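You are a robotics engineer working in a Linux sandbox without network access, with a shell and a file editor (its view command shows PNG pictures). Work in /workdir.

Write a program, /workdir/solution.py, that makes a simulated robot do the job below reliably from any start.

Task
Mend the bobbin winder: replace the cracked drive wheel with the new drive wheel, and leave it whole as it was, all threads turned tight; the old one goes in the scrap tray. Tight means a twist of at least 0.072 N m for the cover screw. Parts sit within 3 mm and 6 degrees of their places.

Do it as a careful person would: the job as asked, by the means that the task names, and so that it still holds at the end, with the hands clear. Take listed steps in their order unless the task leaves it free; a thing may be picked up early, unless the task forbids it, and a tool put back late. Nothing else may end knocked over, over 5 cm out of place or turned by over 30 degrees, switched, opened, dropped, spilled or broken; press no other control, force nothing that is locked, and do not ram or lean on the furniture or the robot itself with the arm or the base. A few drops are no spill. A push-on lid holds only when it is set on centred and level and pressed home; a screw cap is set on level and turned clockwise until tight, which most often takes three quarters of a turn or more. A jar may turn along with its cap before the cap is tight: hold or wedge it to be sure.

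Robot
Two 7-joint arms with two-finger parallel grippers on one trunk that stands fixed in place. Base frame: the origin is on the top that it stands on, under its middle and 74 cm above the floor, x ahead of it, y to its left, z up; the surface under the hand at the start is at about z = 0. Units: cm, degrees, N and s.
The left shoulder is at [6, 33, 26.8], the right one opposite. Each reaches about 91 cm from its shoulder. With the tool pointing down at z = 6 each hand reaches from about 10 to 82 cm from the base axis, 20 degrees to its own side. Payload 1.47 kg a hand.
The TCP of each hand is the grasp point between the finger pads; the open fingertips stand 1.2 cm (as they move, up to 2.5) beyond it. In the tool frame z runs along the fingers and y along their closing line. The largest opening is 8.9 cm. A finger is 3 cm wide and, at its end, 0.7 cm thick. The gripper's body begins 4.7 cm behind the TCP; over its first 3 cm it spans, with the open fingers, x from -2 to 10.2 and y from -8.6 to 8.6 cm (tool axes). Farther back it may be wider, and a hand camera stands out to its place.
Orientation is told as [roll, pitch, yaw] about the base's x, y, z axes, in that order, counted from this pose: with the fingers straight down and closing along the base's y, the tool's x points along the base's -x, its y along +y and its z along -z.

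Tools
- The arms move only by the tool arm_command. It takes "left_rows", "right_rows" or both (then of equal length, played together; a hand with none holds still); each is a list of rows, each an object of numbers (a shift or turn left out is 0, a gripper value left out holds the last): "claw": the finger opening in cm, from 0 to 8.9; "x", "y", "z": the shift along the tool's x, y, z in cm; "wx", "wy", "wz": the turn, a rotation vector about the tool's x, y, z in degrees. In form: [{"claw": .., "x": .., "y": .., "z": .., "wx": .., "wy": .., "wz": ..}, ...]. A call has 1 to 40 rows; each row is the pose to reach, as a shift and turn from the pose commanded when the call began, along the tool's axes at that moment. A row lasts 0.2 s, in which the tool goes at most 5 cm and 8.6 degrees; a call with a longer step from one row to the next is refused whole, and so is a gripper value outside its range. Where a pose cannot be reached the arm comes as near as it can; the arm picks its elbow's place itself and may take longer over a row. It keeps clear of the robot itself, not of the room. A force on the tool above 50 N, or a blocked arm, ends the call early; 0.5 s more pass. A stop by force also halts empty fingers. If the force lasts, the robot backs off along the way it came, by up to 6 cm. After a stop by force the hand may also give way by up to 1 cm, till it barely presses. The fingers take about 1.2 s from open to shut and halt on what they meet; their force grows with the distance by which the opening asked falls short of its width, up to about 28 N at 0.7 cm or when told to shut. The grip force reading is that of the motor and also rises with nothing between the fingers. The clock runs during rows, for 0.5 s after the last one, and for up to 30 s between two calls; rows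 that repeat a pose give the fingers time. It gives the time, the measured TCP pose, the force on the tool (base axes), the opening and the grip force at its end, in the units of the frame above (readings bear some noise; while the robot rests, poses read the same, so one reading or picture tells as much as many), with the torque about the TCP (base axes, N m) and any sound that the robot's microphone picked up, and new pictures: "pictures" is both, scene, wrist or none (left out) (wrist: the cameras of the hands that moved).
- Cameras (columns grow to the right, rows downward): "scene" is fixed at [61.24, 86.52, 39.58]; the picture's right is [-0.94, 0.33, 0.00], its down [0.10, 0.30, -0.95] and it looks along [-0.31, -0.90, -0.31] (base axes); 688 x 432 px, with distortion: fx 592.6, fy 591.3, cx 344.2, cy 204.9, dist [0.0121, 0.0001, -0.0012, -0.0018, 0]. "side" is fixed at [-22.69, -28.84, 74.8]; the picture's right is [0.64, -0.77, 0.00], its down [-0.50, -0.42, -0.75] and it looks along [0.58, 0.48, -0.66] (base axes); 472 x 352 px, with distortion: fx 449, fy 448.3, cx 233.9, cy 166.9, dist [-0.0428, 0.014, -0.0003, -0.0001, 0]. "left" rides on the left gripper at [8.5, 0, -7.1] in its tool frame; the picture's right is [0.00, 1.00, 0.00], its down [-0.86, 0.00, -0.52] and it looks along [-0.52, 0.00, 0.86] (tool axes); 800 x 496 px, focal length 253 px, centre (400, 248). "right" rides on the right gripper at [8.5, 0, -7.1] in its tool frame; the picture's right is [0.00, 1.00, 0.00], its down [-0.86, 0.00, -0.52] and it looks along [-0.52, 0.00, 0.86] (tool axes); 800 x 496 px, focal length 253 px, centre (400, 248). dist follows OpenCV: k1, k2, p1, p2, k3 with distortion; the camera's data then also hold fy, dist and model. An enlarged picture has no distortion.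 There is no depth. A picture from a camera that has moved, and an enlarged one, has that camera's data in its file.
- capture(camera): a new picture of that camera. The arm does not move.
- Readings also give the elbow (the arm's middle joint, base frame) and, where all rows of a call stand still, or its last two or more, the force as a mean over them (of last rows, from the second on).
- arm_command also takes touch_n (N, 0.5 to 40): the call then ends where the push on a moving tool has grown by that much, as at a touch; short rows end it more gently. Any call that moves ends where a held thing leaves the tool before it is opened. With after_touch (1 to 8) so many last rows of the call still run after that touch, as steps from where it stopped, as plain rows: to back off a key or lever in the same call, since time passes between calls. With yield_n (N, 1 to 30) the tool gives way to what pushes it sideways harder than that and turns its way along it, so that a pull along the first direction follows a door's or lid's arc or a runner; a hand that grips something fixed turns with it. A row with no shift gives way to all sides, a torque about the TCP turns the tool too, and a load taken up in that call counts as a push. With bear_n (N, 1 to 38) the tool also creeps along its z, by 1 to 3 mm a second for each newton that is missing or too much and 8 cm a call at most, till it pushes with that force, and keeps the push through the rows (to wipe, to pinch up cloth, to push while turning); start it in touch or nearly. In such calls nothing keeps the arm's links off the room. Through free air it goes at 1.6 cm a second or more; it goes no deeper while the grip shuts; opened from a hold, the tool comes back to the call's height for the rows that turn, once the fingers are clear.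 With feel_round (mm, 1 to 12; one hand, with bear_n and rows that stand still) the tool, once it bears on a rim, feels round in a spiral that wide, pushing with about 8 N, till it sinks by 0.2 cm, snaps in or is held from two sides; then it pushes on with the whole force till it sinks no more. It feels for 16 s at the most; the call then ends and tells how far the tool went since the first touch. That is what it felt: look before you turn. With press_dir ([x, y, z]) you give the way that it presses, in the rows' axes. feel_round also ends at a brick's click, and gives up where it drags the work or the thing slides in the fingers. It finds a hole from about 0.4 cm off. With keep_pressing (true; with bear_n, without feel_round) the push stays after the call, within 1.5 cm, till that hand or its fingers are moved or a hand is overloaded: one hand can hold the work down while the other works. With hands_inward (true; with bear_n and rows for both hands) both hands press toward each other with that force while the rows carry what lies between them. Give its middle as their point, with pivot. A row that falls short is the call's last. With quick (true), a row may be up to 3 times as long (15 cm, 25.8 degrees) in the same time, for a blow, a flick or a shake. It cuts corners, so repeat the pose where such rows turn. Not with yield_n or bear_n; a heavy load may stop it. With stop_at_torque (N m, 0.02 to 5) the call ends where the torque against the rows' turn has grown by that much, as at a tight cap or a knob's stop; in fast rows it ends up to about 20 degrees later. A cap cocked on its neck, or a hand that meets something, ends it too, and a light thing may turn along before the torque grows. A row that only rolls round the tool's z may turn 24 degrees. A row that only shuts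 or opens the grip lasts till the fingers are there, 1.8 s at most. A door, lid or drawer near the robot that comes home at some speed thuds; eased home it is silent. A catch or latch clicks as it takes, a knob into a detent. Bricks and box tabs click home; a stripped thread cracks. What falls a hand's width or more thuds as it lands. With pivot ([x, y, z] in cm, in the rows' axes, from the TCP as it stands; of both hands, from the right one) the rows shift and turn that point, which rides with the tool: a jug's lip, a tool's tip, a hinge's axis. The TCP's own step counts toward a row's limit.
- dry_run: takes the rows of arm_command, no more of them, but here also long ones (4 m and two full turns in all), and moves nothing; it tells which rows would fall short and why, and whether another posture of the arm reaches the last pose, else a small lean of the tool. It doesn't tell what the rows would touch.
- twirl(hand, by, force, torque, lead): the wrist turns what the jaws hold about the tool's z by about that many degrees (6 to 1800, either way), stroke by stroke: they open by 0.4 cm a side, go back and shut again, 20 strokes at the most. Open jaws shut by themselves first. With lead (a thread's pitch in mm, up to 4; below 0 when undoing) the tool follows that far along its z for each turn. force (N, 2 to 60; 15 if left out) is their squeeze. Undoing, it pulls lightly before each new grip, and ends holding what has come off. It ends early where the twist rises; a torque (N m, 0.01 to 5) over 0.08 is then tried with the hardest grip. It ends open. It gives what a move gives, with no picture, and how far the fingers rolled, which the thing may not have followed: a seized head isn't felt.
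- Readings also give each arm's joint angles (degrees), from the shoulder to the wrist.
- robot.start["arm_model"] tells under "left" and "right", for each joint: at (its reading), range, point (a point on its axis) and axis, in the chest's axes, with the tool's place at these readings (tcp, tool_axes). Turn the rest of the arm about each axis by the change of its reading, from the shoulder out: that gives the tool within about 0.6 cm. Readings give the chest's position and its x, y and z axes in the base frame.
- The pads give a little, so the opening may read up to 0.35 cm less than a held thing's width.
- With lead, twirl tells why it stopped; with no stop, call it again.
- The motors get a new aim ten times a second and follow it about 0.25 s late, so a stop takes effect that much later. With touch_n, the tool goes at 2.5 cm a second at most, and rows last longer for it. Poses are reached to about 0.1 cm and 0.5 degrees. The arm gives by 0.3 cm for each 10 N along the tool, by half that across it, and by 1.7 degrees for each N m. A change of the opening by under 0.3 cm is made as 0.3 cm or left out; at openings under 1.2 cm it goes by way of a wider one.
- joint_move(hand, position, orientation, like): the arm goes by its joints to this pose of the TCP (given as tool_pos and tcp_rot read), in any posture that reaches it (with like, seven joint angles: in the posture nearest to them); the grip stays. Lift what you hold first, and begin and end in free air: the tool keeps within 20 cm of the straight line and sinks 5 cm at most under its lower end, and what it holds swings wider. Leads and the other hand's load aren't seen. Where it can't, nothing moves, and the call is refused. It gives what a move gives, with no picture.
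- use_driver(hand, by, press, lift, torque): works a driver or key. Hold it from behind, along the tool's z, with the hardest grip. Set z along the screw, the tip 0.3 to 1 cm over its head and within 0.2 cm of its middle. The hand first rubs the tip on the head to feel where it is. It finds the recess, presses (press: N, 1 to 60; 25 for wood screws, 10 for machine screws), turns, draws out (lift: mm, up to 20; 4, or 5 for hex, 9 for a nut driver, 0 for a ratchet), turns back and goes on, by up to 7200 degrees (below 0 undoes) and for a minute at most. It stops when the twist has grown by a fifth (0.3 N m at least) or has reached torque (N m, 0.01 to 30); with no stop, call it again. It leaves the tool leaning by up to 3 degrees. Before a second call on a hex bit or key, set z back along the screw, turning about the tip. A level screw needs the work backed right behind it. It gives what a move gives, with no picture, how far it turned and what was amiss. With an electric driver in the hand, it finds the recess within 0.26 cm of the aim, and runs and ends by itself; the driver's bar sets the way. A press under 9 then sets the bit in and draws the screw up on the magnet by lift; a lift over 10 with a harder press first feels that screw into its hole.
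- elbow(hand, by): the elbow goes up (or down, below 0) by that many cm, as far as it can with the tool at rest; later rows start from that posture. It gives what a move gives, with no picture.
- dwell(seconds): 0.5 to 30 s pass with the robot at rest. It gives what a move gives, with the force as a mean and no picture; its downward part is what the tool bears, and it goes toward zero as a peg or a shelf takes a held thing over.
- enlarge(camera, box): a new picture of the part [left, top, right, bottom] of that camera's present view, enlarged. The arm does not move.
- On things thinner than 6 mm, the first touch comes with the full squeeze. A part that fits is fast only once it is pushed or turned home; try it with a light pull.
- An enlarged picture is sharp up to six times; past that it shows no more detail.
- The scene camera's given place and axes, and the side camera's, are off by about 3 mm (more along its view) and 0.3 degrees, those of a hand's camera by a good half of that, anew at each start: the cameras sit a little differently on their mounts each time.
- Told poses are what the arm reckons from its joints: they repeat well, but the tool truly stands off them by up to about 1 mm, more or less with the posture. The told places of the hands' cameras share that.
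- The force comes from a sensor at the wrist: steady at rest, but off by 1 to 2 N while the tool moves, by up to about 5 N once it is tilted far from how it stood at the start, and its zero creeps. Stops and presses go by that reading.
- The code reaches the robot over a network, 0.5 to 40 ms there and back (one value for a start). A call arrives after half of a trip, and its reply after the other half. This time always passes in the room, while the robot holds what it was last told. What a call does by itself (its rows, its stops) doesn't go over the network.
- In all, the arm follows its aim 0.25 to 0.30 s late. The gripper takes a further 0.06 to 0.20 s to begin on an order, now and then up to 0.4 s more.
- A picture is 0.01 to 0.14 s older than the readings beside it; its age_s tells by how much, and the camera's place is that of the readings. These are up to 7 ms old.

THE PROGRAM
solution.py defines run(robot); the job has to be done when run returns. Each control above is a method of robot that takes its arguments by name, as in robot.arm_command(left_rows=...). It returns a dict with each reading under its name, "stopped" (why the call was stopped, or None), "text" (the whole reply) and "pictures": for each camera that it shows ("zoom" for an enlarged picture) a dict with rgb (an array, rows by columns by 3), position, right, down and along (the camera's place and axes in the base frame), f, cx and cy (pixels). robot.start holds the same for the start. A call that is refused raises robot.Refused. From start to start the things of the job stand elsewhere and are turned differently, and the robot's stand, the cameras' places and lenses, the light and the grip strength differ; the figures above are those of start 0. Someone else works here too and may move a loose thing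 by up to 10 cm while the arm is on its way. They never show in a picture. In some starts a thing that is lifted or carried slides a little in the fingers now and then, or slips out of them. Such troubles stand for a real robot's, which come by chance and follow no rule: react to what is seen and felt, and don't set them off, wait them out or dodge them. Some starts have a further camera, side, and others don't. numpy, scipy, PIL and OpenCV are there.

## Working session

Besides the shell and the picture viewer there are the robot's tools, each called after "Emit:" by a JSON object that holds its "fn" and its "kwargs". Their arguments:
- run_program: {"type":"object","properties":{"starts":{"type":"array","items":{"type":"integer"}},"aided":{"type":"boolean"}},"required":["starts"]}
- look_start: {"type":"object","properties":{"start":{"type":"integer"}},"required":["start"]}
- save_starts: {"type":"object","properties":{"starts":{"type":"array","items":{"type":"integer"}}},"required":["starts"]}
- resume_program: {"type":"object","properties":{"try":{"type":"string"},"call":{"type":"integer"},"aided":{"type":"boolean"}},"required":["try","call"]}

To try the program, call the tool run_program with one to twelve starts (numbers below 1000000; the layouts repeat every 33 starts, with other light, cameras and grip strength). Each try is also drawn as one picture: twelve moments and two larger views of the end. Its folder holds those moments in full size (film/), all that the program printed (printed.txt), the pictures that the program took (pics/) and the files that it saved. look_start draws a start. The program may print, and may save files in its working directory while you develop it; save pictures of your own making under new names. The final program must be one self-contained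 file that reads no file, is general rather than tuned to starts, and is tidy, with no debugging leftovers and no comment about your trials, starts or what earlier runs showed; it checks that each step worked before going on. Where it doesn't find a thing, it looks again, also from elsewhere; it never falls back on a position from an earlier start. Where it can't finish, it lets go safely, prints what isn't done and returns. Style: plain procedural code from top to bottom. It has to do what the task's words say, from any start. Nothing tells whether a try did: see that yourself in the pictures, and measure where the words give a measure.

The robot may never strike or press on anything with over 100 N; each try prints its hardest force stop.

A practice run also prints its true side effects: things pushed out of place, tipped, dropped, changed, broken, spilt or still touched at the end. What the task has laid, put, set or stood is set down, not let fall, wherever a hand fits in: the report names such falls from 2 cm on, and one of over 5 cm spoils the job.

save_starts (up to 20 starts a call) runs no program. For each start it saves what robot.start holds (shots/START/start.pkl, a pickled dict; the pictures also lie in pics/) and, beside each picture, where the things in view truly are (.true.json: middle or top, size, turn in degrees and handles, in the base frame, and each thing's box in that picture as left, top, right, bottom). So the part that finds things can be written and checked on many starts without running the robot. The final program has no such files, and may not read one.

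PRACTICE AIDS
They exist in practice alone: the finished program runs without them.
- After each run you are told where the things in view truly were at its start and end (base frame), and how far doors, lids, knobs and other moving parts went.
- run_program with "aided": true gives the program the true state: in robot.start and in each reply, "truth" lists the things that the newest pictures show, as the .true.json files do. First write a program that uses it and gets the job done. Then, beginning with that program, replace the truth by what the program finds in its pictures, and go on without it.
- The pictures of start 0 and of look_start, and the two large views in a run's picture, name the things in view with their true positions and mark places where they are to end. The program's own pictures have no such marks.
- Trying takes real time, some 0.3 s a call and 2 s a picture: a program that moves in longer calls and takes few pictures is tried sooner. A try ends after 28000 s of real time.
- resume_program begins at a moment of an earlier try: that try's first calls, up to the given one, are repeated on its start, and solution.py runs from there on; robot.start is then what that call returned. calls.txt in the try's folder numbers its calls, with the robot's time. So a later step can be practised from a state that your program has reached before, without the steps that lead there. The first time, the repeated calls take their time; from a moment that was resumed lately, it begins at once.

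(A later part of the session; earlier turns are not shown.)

```bash
cd /workdir; cat > lg.sh <<'EOF'
#!/bin/bash
# lg.sh run_start from_time to_time [width]
awk -v a=$2 -v b=$3 '$1+0>=a && $1+0<=b' runs/$1/log.txt | grep -v ' OFF ' | sed -e "s/{'quick': True}/Q/; s/array//g; s/'//g; s/  */ /g; s/, / /g; s/\[ /[/g; s/first screw/s1/g; s/second screw/s2/g; s/(right hand): //" | cut -c1-${4:-190}
EOF
chmod +x lg.sh; grep -h "END" runs/025_start*/log.txt; ./lg.sh 025_start8 300 372 260
```

```text
 635.9 #471 END [0, 14, 25, 40, 82, 167, 239, 252, 273, 296, 317, 340, 459, 565, 587, 609, 616]
 879.1 #963 END [0, 14, 27, 46, 120, 212, 284, 299, 322, 345, 394, 504, 668]
 745.2 #725 END [0, 15, 28, 48, 93, 180, 261, 300, 337, 361, 385, 414, 503]
1547.7 #969 END [0, 14, 21, 36, 81, 164, 235, 248, 268, 286, 309, 556]
 300.2 #213 r 1 [31.62 -16.77 15.54] [0.1 0.4 -157.5] F [-0.2 0.4 -0.2] T 0.0 w 1.73 el 55 J7 7 (held ([31.64 -16.78 11.97])) 
 300.9 #214 r 1 [31.66 -16.76 15.0] [0.1 0.3 -157.5] F [-0.3 0.0 0.0] T 0.0 w 1.73 el 55 J7 7 (held ([31.68 -16.78 11.43])) 
 302.9 #215 r 7 {touch_n: 3} [31.62 -16.81 13.97] [0.1 0.3 -157.5] F [-0.3 0.2 0.0] T 0.0 w 1.73 el 55 J7 7 (held ([31.64 -16.83 10.4 ])) 
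 306.9 #216 r 17 {touch_n: 6} [31.62 -16.79 9.44] [0.1 0.3 -157.5] F [-0.5 -0.2 0.7] T 0.0 w 1.73 el 56 J7 8 (held ([31.64 -16.81 5.87])) stopped in row 17 TOUCH 
 308.1 #217 r 1 [31.61 -16.79 9.43] [0.1 0.3 -157.5] F [-0.3 0.0 0.0] T 0.0 w 3.43 el 56 J7 8 
 308.8 #218 r 1 [31.63 -16.8 13.6] [-0.1 0.2 -157.4] F [0.1 0.2 0.1] T 0.0 w 3.43 el 55 J7 7 
 308.8 #218 STEP cover seat ()
 311.4 #221 r 9 Q [56.68 -17.75 10.96] [-0.1 0.0 -160.2] F [-0.6 0.2 -0.2] T 0.0 w 7.99 el 53 J7 -3 
 311.4 #222 fit 026_cover [0. 0. 0.] {cover: 0.94 s1: 0.95 s2: 0.79 all: 0.91} (cover ([-0.05 -0.03 -0.  0.  -0.  0.02])) (s1 ([0.  0.02 0.13])) (s2 ([0.  0.02 0.05]))
 311.4 #222 measured cover True [56.6 -17.75 -0. ] -160.1 [3.43 3.35] [(eel cover [56.6 -17.8 1.5] 20.0 0) (ver screw [52.4 -19.3 2.5] -172.0 0) (ver screw [60.7 -16.3 2.5] -5.0 0)]
 312.3 #224 r 1 Q [56.6 -17.79 8.69] [-0.1 0.1 -160.3] F [-0.1 0.4 0.0] T -0.01 w 7.99 el 52 J7 -3 
 313.0 #225 r 1 [56.62 -17.74 6.17] [-0.1 0.1 -160.3] F [0.0 0.2 0.0] T -0.01 w 7.99 el 51 J7 -3 
 314.9 #226 r 7 {touch_n: 5} [56.6 -17.75 3.11] [-0.1 0.0 -160.3] F [-0.4 0.0 0.1] T 0.0 w 7.99 el 50 J7 -3 
 316.8 #227 r 1 [56.59 -17.76 3.1] [-0.1 0.0 -160.3] F [-0.2 0.1 0.3] T -0.01 w 5.81 el 50 J7 -3 
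 318.3 #228 r 5 {touch_n: 9} [56.52 -17.77 5.32] [-0.1 0.0 -160.3] F [-0.2 0.2 -0.4] T 0.0 w 5.81 el 51 J7 -3 (held ([56.53 -17.76 2.22])) 
 322.2 #231 r 11 Q [22.65 -16.51 18.27] [-0.1 -0.3 177.8] F [-0.2 0.1 -0.6] T 0.0 w 5.81 el 50 J7 38 (held ([22.65 -16.5  15.17])) 
 322.2 #232 fit 027_winder [0. 0. 0.] {winder: 0.67 new wheel: 0.98 all: 0.82} (winder ([0.03 0.01 -0.  -0.  -0.  0.19]))
 322.2 #232 measured winder True [31.64 -16.77 0. ] -2.3 [3.3 3.3] [(in winder [34.6 -17.0 5.5] -3.0 0) (ive wheel [31.6 -16.8 6.9] 83.0 0) (eel cover [22.7 -16.5 16.6] -2.0 0) (bobbin [33.6 -1.9 0.6] 17.0 0) (ver screw [18.2 -16.4 17.7] 166.0 0) (ver screw [2
 323.3 #234 r 2 Q [31.73 -16.85 16.62] [0.1 -0.2 177.8] F [-0.4 0.1 -0.6] T 0.0 w 5.81 el 55 J7 31 (held ([31.73 -16.85 13.52])) 
 323.3 #235 fit 028_cover [0. 0. 0.] {cover: 0.88 all: 0.88} (cover ([-0.02 0.01 -0.02 0.2  -0.08 -0.15]))
 323.3 #235 fit 028_cover [0. 0. 0.] {cover: 0.89 all: 0.89} (cover ([-0.02 0.01 -0.03 0.2  -0.06 -0.16]))
 324.2 #236 r 1 [31.62 -16.84 15.12] [0.1 -0.1 177.9] F [-0.2 0.0 -0.1] T -0.01 w 5.81 el 55 J7 31 (held ([31.6  -16.85 12.04])) 
 324.9 #237 r 1 [31.66 -16.71 11.98] [0.1 0.1 177.8] F [0.3 0.0 -0.5] T 0.0 w 5.81 el 56 J7 31 (held ([31.65 -16.72 8.9 ])) 
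 327.0 #238 r 8 {touch_n: 3} [31.63 -16.76 10.87] [0.2 0.2 177.8] F [-0.3 0.2 -0.3] T -0.01 w 5.81 el 56 J7 32 (held ([31.63 -16.78 7.79])) 
 329.1 #239 r 9 {touch_n: 6} [31.66 -16.78 9.05] [0.2 0.1 177.8] F [-0.3 -0.2 -1.1] T -0.02 w 5.81 el 56 J7 32 (held ([31.65 -16.8  5.97])) stopped in row 8 TOUCH 
 329.1 #239 MISHAP <run_path>.Mishap: the cover does not go down to its seat
 329.1 #241 truth [(in winder [34.6 -17.0 5.5] -3.0 0) (ive wheel [31.6 -16.8 6.9] 83.0 0) (eel cover [31.7 -16.8 7.4] -2.0 0) (bobbin [33.6 -1.9 0.6] 17.0 0) (ver screw [27.2 -16.6 8.5] 166.0 0) (ver screw [36.0 -17.0 8.5] -27.0 0) (in collar [33.7 -31.9 0.5]
 330.2 #242 r 2 [31.68 -16.79 14.26] [0.1 -0.1 177.7] F [0.9 0.1 -2.3] T 0.0 w 5.81 el 55 J7 31 (held ([31.66 -16.8  11.18])) 
 333.2 #245 r 10 Q [26.65 5.24 5.27] [0.3 0.2 -120.2] F [-0.1 0.2 -0.5] T -0.02 w 5.81 el 54 J7 8 (held ([26.67 5.23 2.19])) 
 335.6 #246 r 11 {touch_n: 3} [26.73 5.33 3.56] [0.1 0.5 -120.3] F [-0.3 -0.2 0.6] T -0.02 w 5.81 el 54 J7 9 (held ([26.75 5.34 0.48])) stopped in row 9 TOUCH 
 337.5 #247 r 1 [26.61 5.16 3.48] [0.1 0.0 -120.3] F [-0.6 0.1 0.0] T -0.01 w 8.02 el 54 J7 9 
 338.2 #248 r 1 [26.6 5.1 7.06] [0.1 0.1 -120.3] F [-0.1 -0.5 0.2] T -0.03 w 8.02 el 55 J7 6 
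 339.0 #251 r 1 Q [26.7 5.39 11.14] [0.1 0.1 -120.3] F [-0.1 0.1 0.0] T -0.01 w 8.02 el 56 J7 4 
 339.0 #252 fit 029_cover [0. 0. 0.] {cover: 0.9 s1: 0.94 s2: 0.64 all: 0.86} (cover ([-0.05 0.01 0.  0.  -0.  -0.14])) (s1 ([0.  -0.05 0.04])) (s2 ([-0.01 0.01 -0.08]))
 339.0 #252 measured cover True [26.71 5.35 0. ] -120.3 [3.34 3.22] [(eel cover [26.7 5.3 1.5] 60.0 0) (ver screw [24.4 1.5 2.5] -135.0 0) (ver screw [28.9 9.1 2.5] 36.0 0)]
 339.8 #254 r 1 Q [26.73 5.33 8.57] [0.1 0.0 -120.3] F [-0.3 0.2 0.3] T -0.02 w 8.02 el 55 J7 5 
 340.6 #255 r 1 [26.74 5.36 6.09] [0.1 0.0 -120.3] F [-0.3 0.0 0.2] T -0.02 w 8.02 el 55 J7 7 
 342.3 #256 r 6 {touch_n: 5} [26.73 5.31 3.05] [0.1 0.0 -120.3] F [-0.2 0.0 0.3] T -0.01 w 8.02 el 54 J7 9 
 344.3 #257 r 1 [26.73 5.32 3.1] [0.1 0.0 -120.4] F [-0.3 -0.1 0.4] T -0.02 w 5.81 el 54 J7 9 
 345.8 #258 r 5 {touch_n: 9} [26.7 5.3 5.34] [0.1 0.0 -120.4] F [-0.3 -0.1 -0.6] T -0.01 w 5.81 el 54 J7 8 (held ([26.68 5.33 2.24])) 
 348.6 #262 r 9 Q [40.69 -17.08 18.08] [-0.1 0.1 -2.4] F [-0.1 0.2 -0.7] T -0.02 w 5.81 el 56 J7 -152 (held ([40.67 -17.13 14.98])) 
 348.6 #263 fit 030_winder [0. 0. 0.] {winder: 0.35 new wheel: 0.26 all: 0.31} (winder ([0.02 -0.02 -0.  -0.  0.  0.36]))
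 348.6 #263 fit 030_winder [0.5 0. 0. ] {winder: 0.37 new wheel: 0.23 all: 0.3} (winder ([0.54 -0.11 -0.  0.  0.  0.13]))
 348.6 #263 fit 030_winder [-0.5 0. 0. ] {winder: 0.18 new wheel: 0.26 all: 0.22} (winder ([-0.48 -0.02 0.  -0.  -0.  0.49]))
 348.6 #263 fit 030_winder [0. 0.5 0. ] {winder: 0.36 new wheel: 0.17 all: 0.27} (winder ([0.07 0.44 0.  -0.  0.  -0.41]))
 348.6 #263 fit 030_winder [0. -0.5 0. ] {winder: 0.35 new wheel: 0.24 all: 0.3} (winder ([0.04 -0.48 0.  0.  0.  0.08]))
 348.6 #263 measured winder False [31.64 -16.77 0. ] -2.3 [3.3 3.3] [(in winder [32.6 -17.0 5.5] -5.0 0) (ive wheel [29.6 -16.7 6.9] 77.0 0) (eel cover [40.8 -17.1 16.4] 178.0 0) (bobbin [33.6 -1.9 0.6] 17.0 0) (ver screw [45.2 -17.4 17.5] -17.0 0) (ver screw 
 348.6 #264 search winder 031_wide 0.01 [37.92 -2.34 0. ] 76
 351.6 #267 r 8 Q [31.65 -16.78 27.94] [0.0 12.0 -147.4] F [-0.2 -0.2 -0.6] T -0.02 w 5.81 el 50 J7 -17 (held ([32.18 -16.39 24.91])) 
 351.6 #268 search winder 032_wide 0.16 [46.71 -22.42 0. ] 112
 353.6 #271 r 5 Q [31.7 -16.76 28.01] [0.1 12.0 132.4] F [-0.4 -0.2 -0.5] T 0.0 w 5.81 el 47 J7 56 (held ([32.17 -17.22 24.98])) 
 353.6 #272 search winder 033_wide 0.14 [49.22 0.8 0. ] -36
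 356.2 #275 r 8 Q [31.69 -16.8 28.05] [-0.1 12.2 -67.6] F [0.1 0.2 -0.4] T -0.02 w 5.81 el 54 J7 -90 (held ([31.39 -16.2  25.02])) 
 356.2 #276 search winder 034_wide 0.12 [14.7 -13.64 0. ] 32
 358.4 #279 r 6 Q [38.02 -32.97 39.98] [0.0 12.2 179.7] F [-0.1 0.1 -0.8] T -0.01 w 5.81 el 53 J7 -5 (held ([38.69 -32.93 36.95])) 
 358.4 #280 search winder 035_wide 0.28 [29.76 -16.77 0. ] -4
 361.4 #284 r 9 Q [38.7 -17.37 18.03] [0.3 0.3 -3.8] F [-0.3 0.0 -0.7] T -0.01 w 5.81 el 56 J7 -148 (held ([38.67 -17.39 14.93])) 
 361.4 #285 fit 036_winder [0. 0. 0.] {winder: 0.75 new wheel: 0.97 all: 0.86} (winder ([-0.19 0.07 -0.  0.  0.  -0.8 ]))
 361.4 #285 measured winder True [29.58 -16.7 -0. ] -4.8 [3.3 3.3] [(in winder [32.6 -17.0 5.5] -5.0 0) (ive wheel [29.6 -16.7 6.9] 77.0 0) (eel cover [38.7 -17.4 16.4] 176.0 0) (bobbin [33.6 -1.9 0.6] 17.0 0) (ver screw [43.2 -17.8 17.4] -21.0 0) (ver screw [
 362.5 #287 r 2 Q [29.59 -16.66 16.62] [0.2 -0.1 -4.8] F [-0.1 -0.1 -0.4] T -0.01 w 5.81 el 54 J7 -140 (held ([29.58 -16.69 13.52])) 
 362.5 #288 fit 037_cover [0. 0. 0.] {cover: 0.93 all: 0.93} (cover ([-0.08 0.03 0.01 0.05 -0.01 -0.14]))
 362.5 #288 fit 037_cover [0. 0. 0.] {cover: 0.93 all: 0.93} (cover ([-0.08 0.03 0.01 0.05 -0.02 -0.14]))
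 363.4 #289 r 1 [29.52 -16.69 15.09] [0.1 0.0 -4.7] F [-0.3 0.1 -0.4] T -0.01 w 5.81 el 54 J7 -140 (held ([29.58 -16.7  11.98])) 
 364.1 #290 r 1 [29.46 -16.71 11.94] [0.1 0.0 -4.7] F [-0.6 0.0 -0.5] T -0.01 w 5.81 el 55 J7 -140 (held ([29.52 -16.72 8.83])) 
 366.2 #291 r 8 {touch_n: 3} [29.51 -16.7 10.88] [0.1 0.0 -4.8] F [-0.2 0.0 -0.4] T -0.01 w 5.81 el 56 J7 -140 (held ([29.57 -16.71 7.77])) 
 368.3 #292 r 9 {touch_n: 6} [29.46 -16.74 9.11] [0.1 0.2 -5.2] F [-0.1 0.2 -2.2] T 0.0 w 5.81 el 56 J7 -140 (held ([29.51 -16.75 6. ])) stopped in row 8 TOUCH 
 368.3 #292 MISHAP <run_path>.Mishap: the cover does not go down to its seat
 368.3 #294 truth [(in winder [32.5 -17.0 5.5] -5.0 0) (ive wheel [29.6 -16.7 6.9] 77.0 0) (eel cover [29.5 -16.8 7.5] 175.0 0) (bobbin [33.6 -1.9 0.6] 17.0 0) (ver screw [33.9 -17.1 8.5] -23.0 0) (ver screw [25.2 -16.3 8.8] 165.0 27) (in collar [33.7 -31.9 0.
 369.2 #295 r 2 [29.47 -16.72 14.2] [0.1 0.0 -5.2] F [0.1 0.2 -0.5] T -0.01 w 5.81 el 55 J7 -139 (held ([29.53 -16.73 11.09])) 
```

View /workdir/runs/025_start50/film.png

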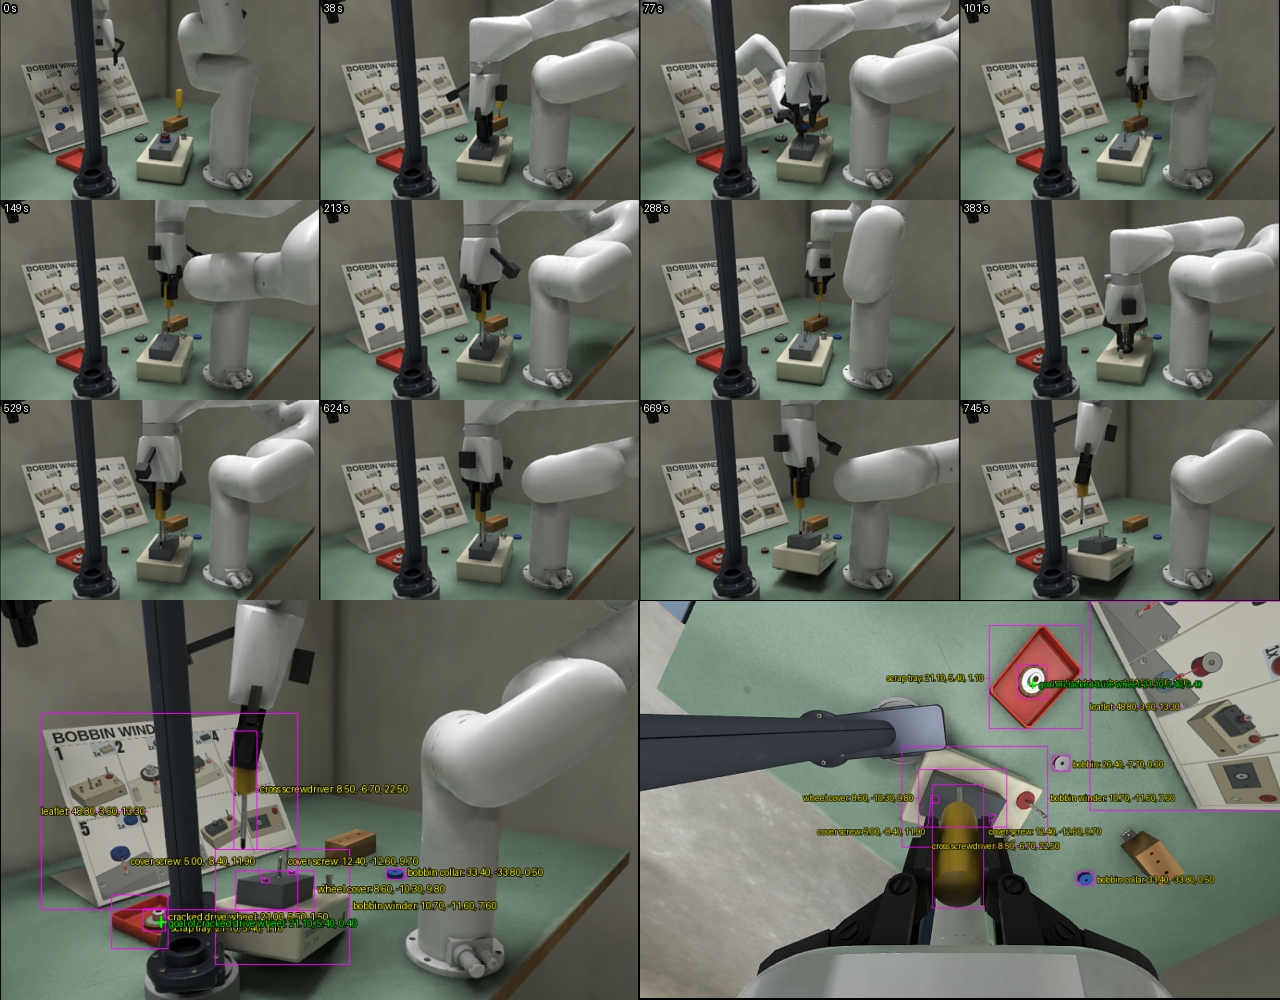

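```bash
cd /workdir && ./lg.sh 025_start50 503 520 230 | grep -v unreach | head -24; echo ...; ./lg.sh 025_start50 618 672 330 | grep -v "unreach\|fit.*\[0.5\|fit.*0.5 0" | head -60
```

```text
 503.1 #359 r 1 [16.39 -19.58 24.7] [-0.2 -0.1 104.7] F [-0.3 0.9 -0.2] T -0.01 w 2.48 el 42 J7 111 (held ([16.43 -19.6  12.24])) 
 503.1 #360 fit 035_winder [0. 0. 0.] {winder: 0.64 new wheel: 0.0 cover: 0.92 s1: 0.84 s2: 0.62 all: 0.78} (winder ([-0.02 -0.  -0.01 -0.  -0.  0.25])) (cover ([0.  0.05 -0.01 -0.  -0.  0.07])) (s1 ([-0.  -0.01 -0.07])) (s2 ([0. 
 503.1 #360 measured winder True [12.41 -17.72 0.04] -24.9 [8.71 9.15] [(in winder [15.1 -19.0 5.5] -25.0 0) (ive wheel [12.4 -17.8 6.9] -64.0 0) (eel cover [12.5 -17.7 6.9] 155.0 0) (bobbin [26.4 -7.7 0.6] -44.0 0) (ver screw [16
 503.1 #360 STEP driver tighten (s2,)
 506.4 #363 r 12 Q [8.44 -15.8 25.12] [-0.4 -0.2 -100.1] F [-0.1 0.7 0.1] T 0.0 w 2.48 el 43 J7 1 (held ([8.36 -15.78 12.66])) 
 507.2 #364 elbow [1.79 -57.29 43.39]
 507.2 #365 fit 036_winder [0. 0. 0.] {winder: 0.61 new wheel: 0.0 cover: 0.94 s1: 0.94 s2: 0.83 all: 0.85} (cover ([0.02 -0.04 0.01 0.  -0.  -0.16])) (s1 ([0.  -0.  0.08])) (s2 ([-0.03 -0.02 0.1 ]))
 507.2 #365 measured winder True [12.43 -17.72 0.04] -24.9 [8.79 9.25] [(in winder [15.1 -19.0 5.5] -25.0 0) (ive wheel [12.4 -17.8 6.9] -64.0 0) (eel cover [12.5 -17.7 6.9] 155.0 0) (bobbin [26.4 -7.7 0.6] -44.0 0) (ver screw [16
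 508.3 #366 elbow [1.79 -57.29 43.39]
 508.3 #367 fit 037_driver [0. 0. 0.] {driver: 0.92 all: 0.92} (driver ([0.02 -0.  -0.05 -0.09 0.37 0. ]))
 508.3 #367 fit 037_driver [0. 0. 0.] {driver: 0.93 all: 0.93} (driver ([0.04 -0.  -0.08 -0.09 0.25 0. ]))
 509.2 #369 r 1 Q [8.43 -15.8 22.96] [0.1 -0.7 -100.1] F [-0.5 0.6 0.0] T 0.0 w 2.48 el 43 J7 1 (held ([8.44 -15.88 10.55])) 
 510.1 #370 elbow [1.69 -57.4 43.29]
 512.4 #373 r 8 Q [8.3 -15.89 22.07] [-0.2 -0.7 35.0] F [-0.4 0.7 -0.3] T 0.0 w 2.48 el 38 J7 -100 (held ([8.39 -15.88 9.66])) 
 515.8 #374 r 14 {quick: True stop_at_torque: 0.08} [8.47 -15.89 21.29] [0.2 -0.8 125.1] F [-1.6 -0.4 7.5] T 0.0 w 2.48 el 38 J7 103 (held ([8.38 -15.84 8.88])) 
 519.2 #375 r 14 Q [8.32 -15.92 22.06] [-0.3 -1.0 35.2] F [-0.3 0.8 0.1] T -0.01 w 2.48 el 38 J7 -99 (held ([8.47 -15.89 9.65])) 
...
 623.9 #442 r 29 {quick: True stop_at_torque: 0.08} [8.44 -15.9 21.03] [0.0 -0.5 124.9] F [-1.0 -1.5 12.8] T 0.0 w 2.4 el 40 J7 114 (held ([8.42 -15.87 8.62])) 
 627.3 #443 r 14 Q [8.35 -15.92 21.79] [0.0 -0.7 35.2] F [-0.5 0.8 -0.6] T 0.0 w 2.4 el 34 J7 -89 (held ([8.41 -15.87 9.38])) 
 630.0 #444 r 29 {quick: True stop_at_torque: 0.08} [8.4 -15.76 21.02] [-0.4 -0.5 -39.1] F [-0.8 0.8 0.6] T -0.01 w 2.4 el 40 J7 -34 (held ([8.37 -15.85 8.61])) stopped in row 11 the torque grew by the amount asked; the commanded pose is now the measured one 
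 630.8 #445 r 1 [8.37 -15.76 21.02] [-0.3 -0.6 -42.8] F [-2.0 -0.3 8.7] T 0.03 w 2.4 el 40 J7 -30 (held ([8.37 -15.84 8.61])) 
 631.5 #446 r 1 [8.38 -15.79 21.02] [-0.2 -0.5 -46.8] F [-1.6 -1.0 9.3] T 0.16 w 2.4 el 40 J7 -28 (held ([8.37 -15.84 8.61])) 
 632.3 #447 r 1 [8.4 -15.81 24.55] [0.0 -0.4 -47.1] F [-0.7 0.6 -0.1] T 0.0 w 2.4 el 41 J7 -27 (held ([8.41 -15.82 12.14])) 
 632.3 #448 fit 038_winder [0. 0. 0.] {winder: 0.57 new wheel: 0.0 cover: 0.91 s1: 0.94 s2: 0.75 all: 0.79} (winder ([-0.12 -0.18 0.  -0.  0.  0.88])) (cover ([0.01 0.02 0.01 -0.  0.  -0.04]))
 632.3 #448 measured winder True [12.31 -17.91 0.04] -24.1 [8.79 9.01] [(in winder [15.0 -19.1 5.5] -24.0 0) (ive wheel [12.3 -17.9 6.9] -62.0 0) (eel cover [12.4 -17.9 6.9] 156.0 0) (bobbin [26.4 -7.7 0.6] -44.0 0) (ver screw [16.3 -19.7 8.0] 126.0 0) (ver screw [8.3 -16.1 8.0] -110.0 0) (in collar [33.4 -33.8 0.5] 152.0 0) (iv
 632.3 #448 MISHAP <run_path>.Mishap: the s2 has not gone tight
 632.3 #450 truth [(in winder [15.0 -19.1 5.5] -24.0 0) (ive wheel [12.3 -17.9 6.9] -62.0 0) (eel cover [12.4 -17.9 6.9] 156.0 0) (bobbin [26.4 -7.7 0.6] -44.0 0) (ver screw [16.3 -19.7 8.0] 126.0 0) (ver screw [8.3 -16.1 8.0] -110.0 0) (in collar [33.4 -33.8 0.5] 152.0 0) (ive wheel [21.0 5.5 1.5] 35.0 0) (rewdriver [8.4 -15.9 
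 633.5 #451 r 2 [8.4 -15.85 29.63] [-0.2 -0.6 -47.1] F [-0.6 0.3 0.2] T 0.0 w 2.4 el 43 J7 -27 (held ([8.41 -15.92 17.22])) 
 635.4 #455 r 6 Q [8.24 -16.03 24.92] [-0.3 -0.9 -80.1] F [-0.5 0.5 0.0] T 0.01 w 2.4 el 42 J7 -1 (held ([8.2  -16.16 12.51])) 
 636.4 #456 elbow [10.3 -57.7 42.79]
 636.4 #457 fit 039_winder [0. 0. 0.] {winder: 0.61 new wheel: 0.0 cover: 0.94 s1: 0.95 s2: 0.89 all: 0.86} (winder ([-0.03 0.05 -0.01 0.  0.  -0.06])) (cover ([0.02 -0.04 -0.02 0.  0.  0.14])) (s1 ([0.01 0.01 0.02])) (s2 ([-0.01 0.02 -0.11]))
 636.4 #457 measured winder True [12.28 -17.86 0.03] -24.1 [8.81 8.9] [(in winder [15.0 -19.1 5.5] -24.0 0) (ive wheel [12.3 -17.9 6.9] -62.0 0) (eel cover [12.4 -17.9 6.9] 156.0 0) (bobbin [26.4 -7.7 0.6] -44.0 0) (ver screw [16.3 -19.7 8.0] 126.0 0) (ver screw [8.3 -16.1 8.0] -110.0 0) (in collar [33.4 -33.8 0.5] 152.0 0) (ive
 637.6 #458 elbow [3.51 -57.61 43.41]
 637.6 #459 fit 040_driver [0. 0. 0.] {driver: 0.85 all: 0.85} (driver ([0.01 0.  0.02 0.14 -0.64 -0. ]))
 637.6 #459 fit 040_driver [0. 0. 0.] {driver: 0.97 all: 0.97} (driver ([-0.  0.  0.09 0.11 -0.34 -0. ]))
 638.6 #461 r 1 Q [8.22 -16.1 22.66] [0.0 -0.3 -79.9] F [-0.6 0.3 -0.1] T 0.0 w 2.4 el 43 J7 -16 (held ([8.23 -16.09 10.16])) 
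 639.5 #462 elbow [3.3 -58.08 42.62]
 641.7 #465 r 8 Q [8.25 -16.06 21.87] [-0.2 -0.6 55.2] F [-0.8 0.2 -0.3] T 0.0 w 2.4 el 37 J7 -118 (held ([8.31 -16.03 9.37])) 
 643.4 #466 r 29 {quick: True stop_at_torque: 0.08} [8.26 -16.04 21.02] [-0.2 -0.3 32.4] F [-0.7 0.5 0.9] T 0.01 w 2.4 el 39 J7 -101 (held ([8.28 -16.07 8.52])) stopped in row 6 the torque grew by the amount asked; the commanded pose is now the measured one 
 644.2 #467 r 1 [8.27 -15.99 21.02] [-0.3 -0.1 28.5] F [-1.2 -1.2 6.8] T 0.04 w 2.4 el 39 J7 -98 (held ([8.25 -16.07 8.52])) 
 644.9 #468 r 1 [8.27 -16.04 21.02] [-0.1 -0.3 24.9] F [-0.6 -0.5 9.0] T 0.3 w 2.4 el 39 J7 -95 (held ([8.27 -16.06 8.52])) 
 645.7 #469 r 1 [8.24 -16.15 24.06] [-0.5 -0.5 24.6] F [1.7 0.1 -12.5] T 0.1 w 2.4 el 40 J7 -94 (held ([8.32 -16.23 11.56])) 
 645.7 #470 fit 041_winder [0. 0. 0.] {winder: 0.37 new wheel: 0.0 cover: 0.17 s1: 0.06 s2: 0.03 all: 0.17} (winder ([-0.1  -0.03 0.  0.  -0.  1.38])) (s1 ([0.  0.  0.03]))
 645.7 #470 measured winder False [12.28 -17.86 0.03] -24.1 [8.81 8.93] [(in winder [14.5 -19.1 7.1] -26.0 11) (ive wheel [12.1 -17.9 9.0] -65.0 11) (eel cover [12.2 -17.9 9.1] 154.0 11) (bobbin [26.4 -7.7 0.6] -44.0 0) (ver screw [16.1 -19.9 9.3] 123.0 11) (ver screw [8.4 -16.1 11.0] -132.0 11) (in collar [33.4 -33.8 0.5] 152.0
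 645.7 #470 MISHAP <run_path>.Mishap: the s2 has not gone tight
 645.7 #472 truth [(in winder [13.4 -18.6 5.5] -26.0 0) (ive wheel [10.7 -17.2 6.9] -62.0 0) (eel cover [10.7 -17.2 6.9] 154.0 0) (bobbin [26.4 -7.7 0.6] -44.0 0) (ver screw [14.6 -19.2 8.0] 124.0 0) (ver screw [6.7 -15.3 8.0] -132.0 0) (in collar [33.4 -33.8 0.5] 152.0 0) (ive wheel [21.0 5.5 1.5] 35.0 0) (rewdriver [8.3 -16.0 
 647.6 #473 r 2 [8.23 -16.08 29.68] [0.0 -0.5 24.4] F [-0.7 0.4 -0.5] T 0.0 w 2.4 el 42 J7 -95 (held ([8.26 -16.06 17.18])) 
 650.7 #478 r 12 Q [8.2 -15.98 24.87] [0.0 -0.6 -119.9] F [-0.8 0.5 -0.2] T 0.01 w 2.4 el 43 J7 21 (held ([8.18 -16.03 12.37])) 
 651.6 #479 elbow [1.89 -57.41 43.3]
 651.6 #480 fit 042_winder [0. 0. 0.] {winder: 0.01 new wheel: 0.0 cover: 0.39 s1: 0.03 s2: 0.0 all: 0.16} (winder ([-0.03 -0.12 -0.01 0.  -0.  -2.09])) (cover ([0.  -0.  -0.02 0.  -0.  -0.06]))
 651.6 #480 measured winder False [12.28 -17.86 0.03] -24.1 [8.81 8.93] [(in winder [13.4 -18.6 5.5] -26.0 0) (ive wheel [10.7 -17.2 6.9] -62.0 0) (eel cover [10.7 -17.2 6.9] 154.0 0) (bobbin [26.4 -7.7 0.6] -44.0 0) (ver screw [14.6 -19.2 8.0] 124.0 0) (ver screw [6.7 -15.3 8.0] -132.0 0) (in collar [33.4 -33.8 0.5] 152.0 0) (i
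 651.6 #481 search winder 043_wide 0.56 [11.02 -16.61 0. ] -28
 651.6 #482 fit 044_winder [0. 0. 0.] {winder: 0.4 new wheel: 0.0 cover: 0.54 s1: 0.24 s2: 0.22 all: 0.4} (winder ([-0.12 -0.01 0.01 -0.  -0.  1.5 ])) (cover ([0.02 0.  0.03 0.  -0.  0.11])) (s2 ([0.  0.01 -0.05]))
 651.6 #482 measured winder True [10.68 -17.19 0.01] -26.4 [8.81 8.9] [(in winder [13.4 -18.6 5.5] -26.0 0) (ive wheel [10.7 -17.2 6.9] -62.0 0) (eel cover [10.7 -17.2 6.9] 154.0 0) (bobbin [26.4 -7.7 0.6] -44.0 0) (ver screw [14.6 -19.2 8.0] 124.0 0) (ver screw [6.7 -15.3 8.0] -132.0 0) (in collar [33.4 -33.8 0.5] 152.0 0) (ive
 654.5 #487 r 1 Q [6.66 -15.2 24.93] [0.0 -0.6 -119.8] F [-1.0 0.6 -0.1] T 0.0 w 2.4 el 44 J7 23 (held ([6.64 -15.25 12.43])) 
 655.4 #488 elbow [2.19 -57.0 44.0]
 655.4 #489 fit 045_winder [0. 0. 0.] {winder: 0.64 new wheel: 0.0 cover: 0.94 s1: 0.92 s2: 0.87 all: 0.86} (winder ([0.03 -0.  0.01 0.  -0.  0.02]))
 655.4 #489 measured winder True [10.71 -17.2 0.02] -26.4 [8.81 8.89] [(in winder [13.4 -18.6 5.5] -26.0 0) (ive wheel [10.7 -17.2 6.9] -62.0 0) (eel cover [10.7 -17.2 6.9] 154.0 0) (bobbin [26.4 -7.7 0.6] -44.0 0) (ver screw [14.6 -19.2 8.0] 124.0 0) (ver screw [6.7 -15.3 8.0] -132.0 0) (in collar [33.4 -33.8 0.5] 152.0 0) (ive
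 656.5 #490 elbow [2.19 -57.0 44.0]
 656.5 #491 fit 046_driver [0. 0. 0.] {driver: 0.8 all: 0.8} (driver ([-0.14 0.01 0.01 0.02 -1.81 0. ]))
 656.5 #491 fit 046_driver [0. 0. 0.] {driver: 0.98 all: 0.98} (driver ([-0.17 0.01 0.25 -0.02 -0.88 -0. ]))
 657.5 #493 r 1 Q [6.71 -15.2 22.9] [0.1 0.6 -120.3] F [-0.6 0.6 -0.3] T 0.0 w 2.4 el 43 J7 23 (held ([6.76 -15.19 10.14])) 
 658.3 #494 elbow [1.89 -57.59 43.09]
 660.5 #497 r 8 Q [6.78 -15.26 22.05] [0.1 0.7 14.9] F [-0.7 0.5 -0.1] T 0.01 w 2.4 el 40 J7 -79 (held ([6.72 -15.23 9.29])) 
 666.9 #498 r 29 {quick: True stop_at_torque: 0.08} [6.73 -15.16 21.02] [0.0 0.6 105.7] F [-1.1 0.0 3.2] T 0.42 w 2.4 el 37 J7 126 (held ([6.72 -15.19 8.26])) 
 667.7 #499 r 1 [6.85 -15.41 24.67] [0.4 0.7 105.2] F [-0.1 -1.1 -14.1] T 0.14 w 2.4 el 39 J7 126 (held ([6.76 -15.49 11.91])) 
 667.7 #500 fit 047_winder [0. 0. 0.] {winder: 0.59 new wheel: 0.0 cover: 0.34 s1: 0.68 s2: 0.28 all: 0.45} (winder ([0.06 -0.01 -0.  0.  0.  -3.44])) (cover ([-0.01 -0.  -0.  -0.  -0.  -0.19]))
 667.7 #500 measured winder False [10.71 -17.2 0.02] -26.4 [8.81 8.64] [(in winder [12.4 -18.7 7.5] -30.0 14) (ive wheel [10.2 -17.4 9.5] -66.0 14) (eel cover [10.3 -17.4 9.6] 150.0 14) (bobbin [26.4 -7.7 0.6] -44.0 0) (ver screw [14.1 -19.7 9.6] 120.0 14) (ver screw [6.7 -15.4 11.6] 175.0 14) (in collar [33.4 -33.8 0.5] 152.0 0
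 667.7 #500 MISHAP <run_path>.Mishap: the s2 has not gone tight
 667.7 #502 truth [(in winder [12.4 -18.6 7.6] -30.0 14) (ive wheel [10.1 -17.4 9.6] -66.0 14) (eel cover [10.2 -17.3 9.7] 150.0 14) (bobbin [26.4 -7.7 0.6] -44.0 0) (ver screw [14.1 -19.6 9.6] 120.0 14) (ver screw [6.6 -15.4 11.8] 175.0 14) (in collar [33.4 -33.8 0.5] 152.0 0) (ive wheel [21.0 5.5 1.5] 35.0 0) (rewdriver [6.8 -
 669.7 #503 r 2 [6.76 -15.33 29.8] [1.3 0.6 105.0] F [-1.0 0.7 -17.7] T -0.01 w 2.44 el 41 J7 126 (held ([6.47 -15.44 17.05])) 
```

```bash
cd /workdir && for s in 0 50 2 8; do echo "== $s"; grep -n "STEP cover seat\|STEP new wheel seat\|STEP driver seat\|STEP collar seat\|STEP bobbin seat\|touch_n': 6\|MISHAP\|measured winder\|touch_n': 3" runs/025_start$s/log.txt | python3 -c "
import sys,re
on=False;last=''
for l in sys.stdin:
    l=' '.join(l.split(':',1)[1].split())
    if 'STEP' in l: on=True; print(l); continue
    if 'measured' in l: last=l[l.find('[',0):][:32]; continue
    if 'tight' in l or not on: continue
    if 'touch_n\': 6' in l or ('TOUCH' in l and 'held\', array([' in l and float(l.split('array([')[1].split(']')[0].replace(',',' ').split()[2])>1): print('  ',l[:14],l[l.find('} ')+2:].replace('array','').replace('stopped in ','')[:170],'| winder',last)
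    elif 'MISHAP' in l: print('  ',l[:12],l.split('Mishap:')[1])
"; done | cut -c1-220
```

```text
== 0
239.0 #148 STEP driver seat ()
   249.5 #159 r 1 [33.99, -24.1, 12.64] [-0.3, 0.1, -150.1] F [-0.3, -0.6, 0.5] T 0.0 w 2.6 el 54 J7 -32 ('held', ([ 33.97, -24.1 , 0.52])) row 11 (right hand): TOUCH | winder [18.48 4.14 -0.01] -88.8 [9.37, 
296.0 #197 STEP new wheel seat ()
   315.0 #218 r 1 [18.55, 4.19, 9.39] [-0.5, 0.2, -114.1] F [-0.2, -0.8, 0.8] T 0.0 w 1.68 el 56 J7 6 ('held', ([18.54, 4.27, 5.83])) row 17 (right hand): TOUCH | winder [18.57 4.23 0.02] -88.7 [3.3, 3.
317.1 #220 STEP cover seat ()
   338.1 #241 r 9 [18.54, 4.27, 8.6] [-0.2, 0.5, -88.1] F [-0.3, -0.8, 0.6] T -0.02 w 5.8 el 56 J7 -20 ('held', ([18.51, 4.26, 5.53])) row 9 (right hand): TOUCH | winder [18.57 4.26 0.02] -88.2 [3.3, 3.
564.6 #385 STEP driver seat ()
   574.8 #397 r 1 [34.49, -23.9, 15.27] [-0.2, -2.2, -150.2] F [-0.1, -0.4, 0.1] T 0.0 w 2.39 el 54 J7 2 ('held', ([ 34.04, -24.12, 3. ])) row 4 (right hand): TOUCH | winder [18.56 4.12 0.02] -89.3 [8.79, 8
   574.8 #397 M  the driver does not go down to its seat
   584.3 #412 r 1 [34.13, -24.14, 12.39] [0.1, 0.4, -170.0] F [-0.3, -0.1, 0.4] T 0.0 w 2.39 el 55 J7 23 ('held', ([ 34. , -24.18, 0.49])) row 11 (right hand): TOUCH | winder [18.56 4.12 0.02] -89.3 [8.79, 8
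586.6 #414 STEP collar seat ()
   602.2 #434 r 7 [18.6, 4.09, 13.48] [-0.1, -0.2, -109.4] F [-0.1, -0.3, -0.1] T 0.01 w 2.95 el 56 J7 6 ('held', ([18.58, 4.11, 10.88])) row 6 (right hand): TOUCH | winder [18.62 4.12 0.03] -89.1 [8.75, 8
   607.1 #437 r 8 [18.59, 4.05, 11.22] [0.1, -0.2, -109.3] F [-0.3, -0.4, 0.9] T 0.0 w 2.95 el 56 J7 4 ('held', ([18.58, 4.06, 8.62])) row 8 (right hand): TOUCH | winder [18.62 4.12 0.03] -89.1 [8.75, 8
616.1 #447 STEP bobbin seat ()
   632.9 #468 r 5 [18.57, 4.09, 12.06] [-0.1, 0.0, -108.9] F [0.1, -0.4, 0.3] T 0.0 w 2.56 el 56 J7 6 ('held', ([18.61, 4.12, 9.39])) row 5 (right hand): TOUCH | winder [18.55 4.08 0.01] -89.1 [8.76, 8
== 50
260.8 #170 STEP driver seat ()
   270.7 #180 r 8 [46.48, -30.55, 15.91] [0.1, 0.6, -170.7] F [-0.4, 1.0, 0.5] T 0.0 w 2.4 el 56 J7 4 ('held', ([ 46.59, -30.54, 3.68])) row 8 (right hand): TOUCH | winder [ 12.41 -17.74 0. ] -25.1 [9.32,
   273.5 #182 r 7 [46.32, -30.51, 15.93] [0.2, 1.2, -170.7] F [-0.3, 1.0, 0.6] T 0.0 w 2.4 el 56 J7 4 ('held', ([ 46.56, -30.5 , 3.7 ])) row 7 (right hand): TOUCH | winder [ 12.41 -17.74 0. ] -25.1 [9.32,
   276.3 #184 r 7 [46.6, -30.49, 15.91] [0.1, 1.0, -170.7] F [-0.5, 1.3, 0.4] T 0.0 w 2.4 el 56 J7 4 ('held', ([ 46.8 , -30.46, 3.68])) row 7 (right hand): TOUCH | winder [ 12.41 -17.74 0. ] -25.1 [9.32,
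   279.3 #186 r 8 [46.48, -30.63, 15.92] [0.2, 1.0, -170.7] F [-0.5, 1.0, 0.7] T 0.01 w 2.4 el 56 J7 4 ('held', ([ 46.68, -30.62, 3.69])) row 8 (right hand): TOUCH | winder [ 12.41 -17.74 0. ] -25.1 [9.32,
   282.0 #188 r 7 [46.5, -30.4, 15.9] [0.2, 1.0, -170.7] F [-0.5, 0.9, 0.4] T 0.0 w 2.4 el 56 J7 4 ('held', ([ 46.7 , -30.39, 3.67])) row 7 (right hand): TOUCH | winder [ 12.41 -17.74 0. ] -25.1 [9.32,
   285.0 #190 r 8 [46.28, -30.59, 15.91] [-0.1, 1.3, -171.1] F [-0.2, 0.8, 0.8] T 0.0 w 2.4 el 56 J7 4 ('held', ([ 46.53, -30.51, 3.68])) row 8 (right hand): TOUCH | winder [ 12.41 -17.74 0. ] -25.1 [9.32,
   287.7 #192 r 7 [46.65, -30.56, 15.9] [-0.2, 0.6, -170.6] F [-1.6, 0.6, 0.5] T 0.01 w 2.4 el 56 J7 2 ('held', ([ 46.75, -30.48, 3.67])) row 7 (right hand): TOUCH | winder [ 12.41 -17.74 0. ] -25.1 [9.32,
   287.7 #192 M  the driver does not go into its place
   297.5 #207 r 1 [46.62, -30.48, 13.01] [0.3, 0.2, 169.3] F [-0.4, 0.6, 0.6] T -0.01 w 2.4 el 56 J7 19 ('held', ([ 46.63, -30.55, 0.54])) row 11 (right hand): TOUCH | winder [ 12.41 -17.74 0. ] -25.1 [9.32,
   310.2 #220 M  the fingers did not close on the cover
361.2 #266 STEP new wheel seat ()
   382.7 #289 r 1 [12.39, -17.76, 9.41] [0.0, 0.5, 179.9] F [-0.8, 1.0, 0.4] T 0.0 w 1.72 el 33 J7 104 ('held', ([ 12.43, -17.75, 5.89])) row 17 (right hand): TOUCH | winder [ 12.43 -17.73 0.04] -25.0 [3.3,
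384.6 #291 STEP cover seat ()
   411.4 #315 r 9 [12.52, -17.72, 8.67] [0.0, 0.3, 154.9] F [-0.7, 0.1, 0.9] T 0.03 w 5.8 el 32 J7 130 ('held', ([ 12.45, -17.69, 5.56])) row 9 (right hand): TOUCH | winder [ 12.42 -17.71 0.04] -25.1 [3.3,
   696.0 #569 M  cannot get a good look at the winder
   721.8 #647 M  cannot get a good look at the winder
== 2
283.9 #197 STEP driver seat ()
   296.5 #208 r 1 [49.19, -31.7, 12.74] [0.2, 0.0, -165.2] F [0.1, 0.0, 0.6] T 0.01 w 2.39 el 56 J7 -14 ('held', ([ 49.2 , -31.75, 0.47])) row 11 (right hand): TOUCH | winder [ 12.26 -15.54 -0.01] -49.5 [9.3
345.0 #249 STEP new wheel seat ()
   363.9 #272 r 1 [12.23, -15.46, 12.06] [0.1, -0.1, -74.6] F [-0.2, -0.2, 0.6] T 0.0 w 1.79 el 46 J7 -33 ('held', ([ 12.27, -15.48, 8.47])) row 9 (right hand): TOUCH | winder [ 12.25 -15.5 0.02] -49.6 [3.3, 
   363.9 #272 M  the new wheel does not go down to its seat
   391.8 #306 r 1 [12.26, -15.55, 9.41] [0.2, 0.9, -49.5] F [-0.1, -0.1, 1.1] T 0.01 w 1.69 el 45 J7 -42 ('held', ([ 12.26, -15.5 , 5.92])) row 17 (right hand): TOUCH | winder [ 12.23 -15.52 0.02] -49.6 [3.3,
393.8 #308 STEP cover seat ()
   418.1 #331 r 9 [12.22, -15.64, 9.07] [0.2, 0.2, -49.6] F [-0.2, 0.7, -3.3] T 0.01 w 5.8 el 29 J7 -14 ('held', ([ 12.21, -15.64, 5.98])) row 8 (right hand): TOUCH | winder [ 12.23 -15.55 0.03] -49.5 [3.3,
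   418.1 #331 M  the cover does not go down to its seat
   466.3 #394 r 9 [12.52, -15.96, 9.89] [0.5, 0.3, 127.6] F [-0.6, -1.7, -1.0] T -0.32 w 5.8 el 47 J7 125 ('held', ([ 12.44, -15.92, 6.05])) row 8 (right hand): TOUCH | winder [ 12.48 -15.76 0. ] -52.3 [3.3, 
   466.3 #394 M  the cover does not go down to its seat
   501.9 #430 r 9 [12.49, -15.77, 9.25] [0.0, 0.4, 127.9] F [0.3, 0.0, 0.8] T 0.02 w 5.8 el 46 J7 136 ('held', ([ 12.53, -15.82, 5.54])) row 9 (right hand): TOUCH | winder [ 12.56 -15.82 0. ] -52.3 [3.3, 
   791.8 #691 M  cannot get a good look at the winder
   815.4 #754 M  cannot get a good look at the winder
   833.8 #817 M  cannot get a good look at the winder
   858.3 #890 M  cannot get a good look at the winder
== 8
235.3 #147 STEP driver seat ()
   245.8 #158 r 1 [51.12, -29.63, 12.58] [0.1, 0.4, -162.0] F [-1.3, 0.0, 4.5] T 0.01 w 2.58 el 56 J7 -15 ('held', ([ 51.17, -29.63, 0.43])) | winder [ 31.63 -16.79 -0.01] -2.4 [9.22
285.8 #195 STEP new wheel seat ()
   306.9 #216 r 1 [31.62, -16.79, 9.44] [0.1, 0.3, -157.5] F [-0.5, -0.2, 0.7] T 0.0 w 1.73 el 56 J7 8 ('held', ([ 31.64, -16.81, 5.87])) row 17 (right hand): TOUCH | winder [ 31.61 -16.79 0. ] -2.5 [3.3, 3
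308.8 #218 STEP cover seat ()
   329.1 #239 r 9 [31.66, -16.78, 9.05] [0.2, 0.1, 177.8] F [-0.3, -0.2, -1.1] T -0.02 w 5.81 el 56 J7 32 ('held', ([ 31.65, -16.8 , 5.97])) row 8 (right hand): TOUCH | winder [ 31.64 -16.77 0. ] -2.3 [3.3, 3
   329.1 #239 M  the cover does not go down to its seat
   368.3 #292 r 9 [29.46, -16.74, 9.11] [0.1, 0.2, -5.2] F [-0.1, 0.2, -2.2] T 0.0 w 5.81 el 56 J7 -140 ('held', ([ 29.51, -16.75, 6. ])) row 8 (right hand): TOUCH | winder [ 29.58 -16.7 -0. ] -4.8 [3.3, 3
   368.3 #292 M  the cover does not go down to its seat
   452.2 #423 M  cannot get a good look at the winder
   506.4 #501 r 7 [29.16, -17.43, 11.54] [0.0, -0.2, 0.6] F [-0.9, 0.0, 0.5] T -0.02 w 5.81 el 52 J7 -120 ('held', ([ 29.15, -17.42, 8.39])) row 5 (right hand): TOUCH | winder [ 29.12 -17.46 0. ] 0.4 [3.3, 3.
   508.6 #503 r 8 [29.23, -17.45, 11.57] [0.0, -0.2, 0.1] F [-0.6, 0.1, -0.2] T -0.02 w 5.81 el 52 J7 -119 ('held', ([ 29.22, -17.44, 8.42])) row 5 (right hand): TOUCH | winder [ 29.12 -17.46 0. ] 0.4 [3.3, 3.
   510.7 #505 r 7 [29.03, -17.53, 11.55] [0.0, -0.2, 0.1] F [-0.5, -0.3, 0.4] T -0.02 w 5.81 el 52 J7 -119 ('held', ([ 29.02, -17.52, 8.4 ])) row 5 (right hand): TOUCH | winder [ 29.12 -17.46 0. ] 0.4 [3.3, 3.
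   513.0 #507 r 8 [29.13, -17.35, 11.53] [0.0, -0.2, 0.1] F [-0.6, -0.1, 0.2] T -0.02 w 5.81 el 52 J7 -119 ('held', ([ 29.12, -17.34, 8.38])) row 5 (right hand): TOUCH | winder [ 29.12 -17.46 0. ] 0.4 [3.3, 3.
   515.2 #509 r 8 [29.16, -17.6, 11.54] [0.0, -0.2, 0.6] F [-0.5, -0.1, 0.1] T -0.02 w 5.81 el 52 J7 -120 ('held', ([ 29.15, -17.59, 8.39])) row 5 (right hand): TOUCH | winder [ 29.12 -17.46 0. ] 0.4 [3.3, 3.
   517.5 #511 r 8 [29.4, -17.46, 11.55] [0.0, -0.2, 0.6] F [-0.8, 0.0, 0.2] T -0.02 w 5.81 el 52 J7 -120 ('held', ([ 29.39, -17.45, 8.4 ])) row 5 (right hand): TOUCH | winder [ 29.12 -17.46 0. ] 0.4 [3.3, 3.
   519.7 #513 r 7 [28.89, -17.48, 11.51] [0.2, 0.0, 0.3] F [-0.7, 0.0, 0.3] T -0.02 w 5.81 el 52 J7 -120 ('held', ([ 28.87, -17.45, 8.36])) row 5 (right hand): TOUCH | winder [ 29.12 -17.46 0. ] 0.4 [3.3, 3.
   519.7 #513 M  the cover does not go into its place
   553.6 #549 r 9 [29.23, -16.86, 8.61] [0.0, 0.0, -1.2] F [-0.7, -0.2, 0.5] T -0.01 w 5.81 el 56 J7 -134 ('held', ([ 29.21, -16.87, 5.53])) row 9 (right hand): TOUCH | winder [ 29.13 -16.96 -0. ] -1.2 [3.3, 
```

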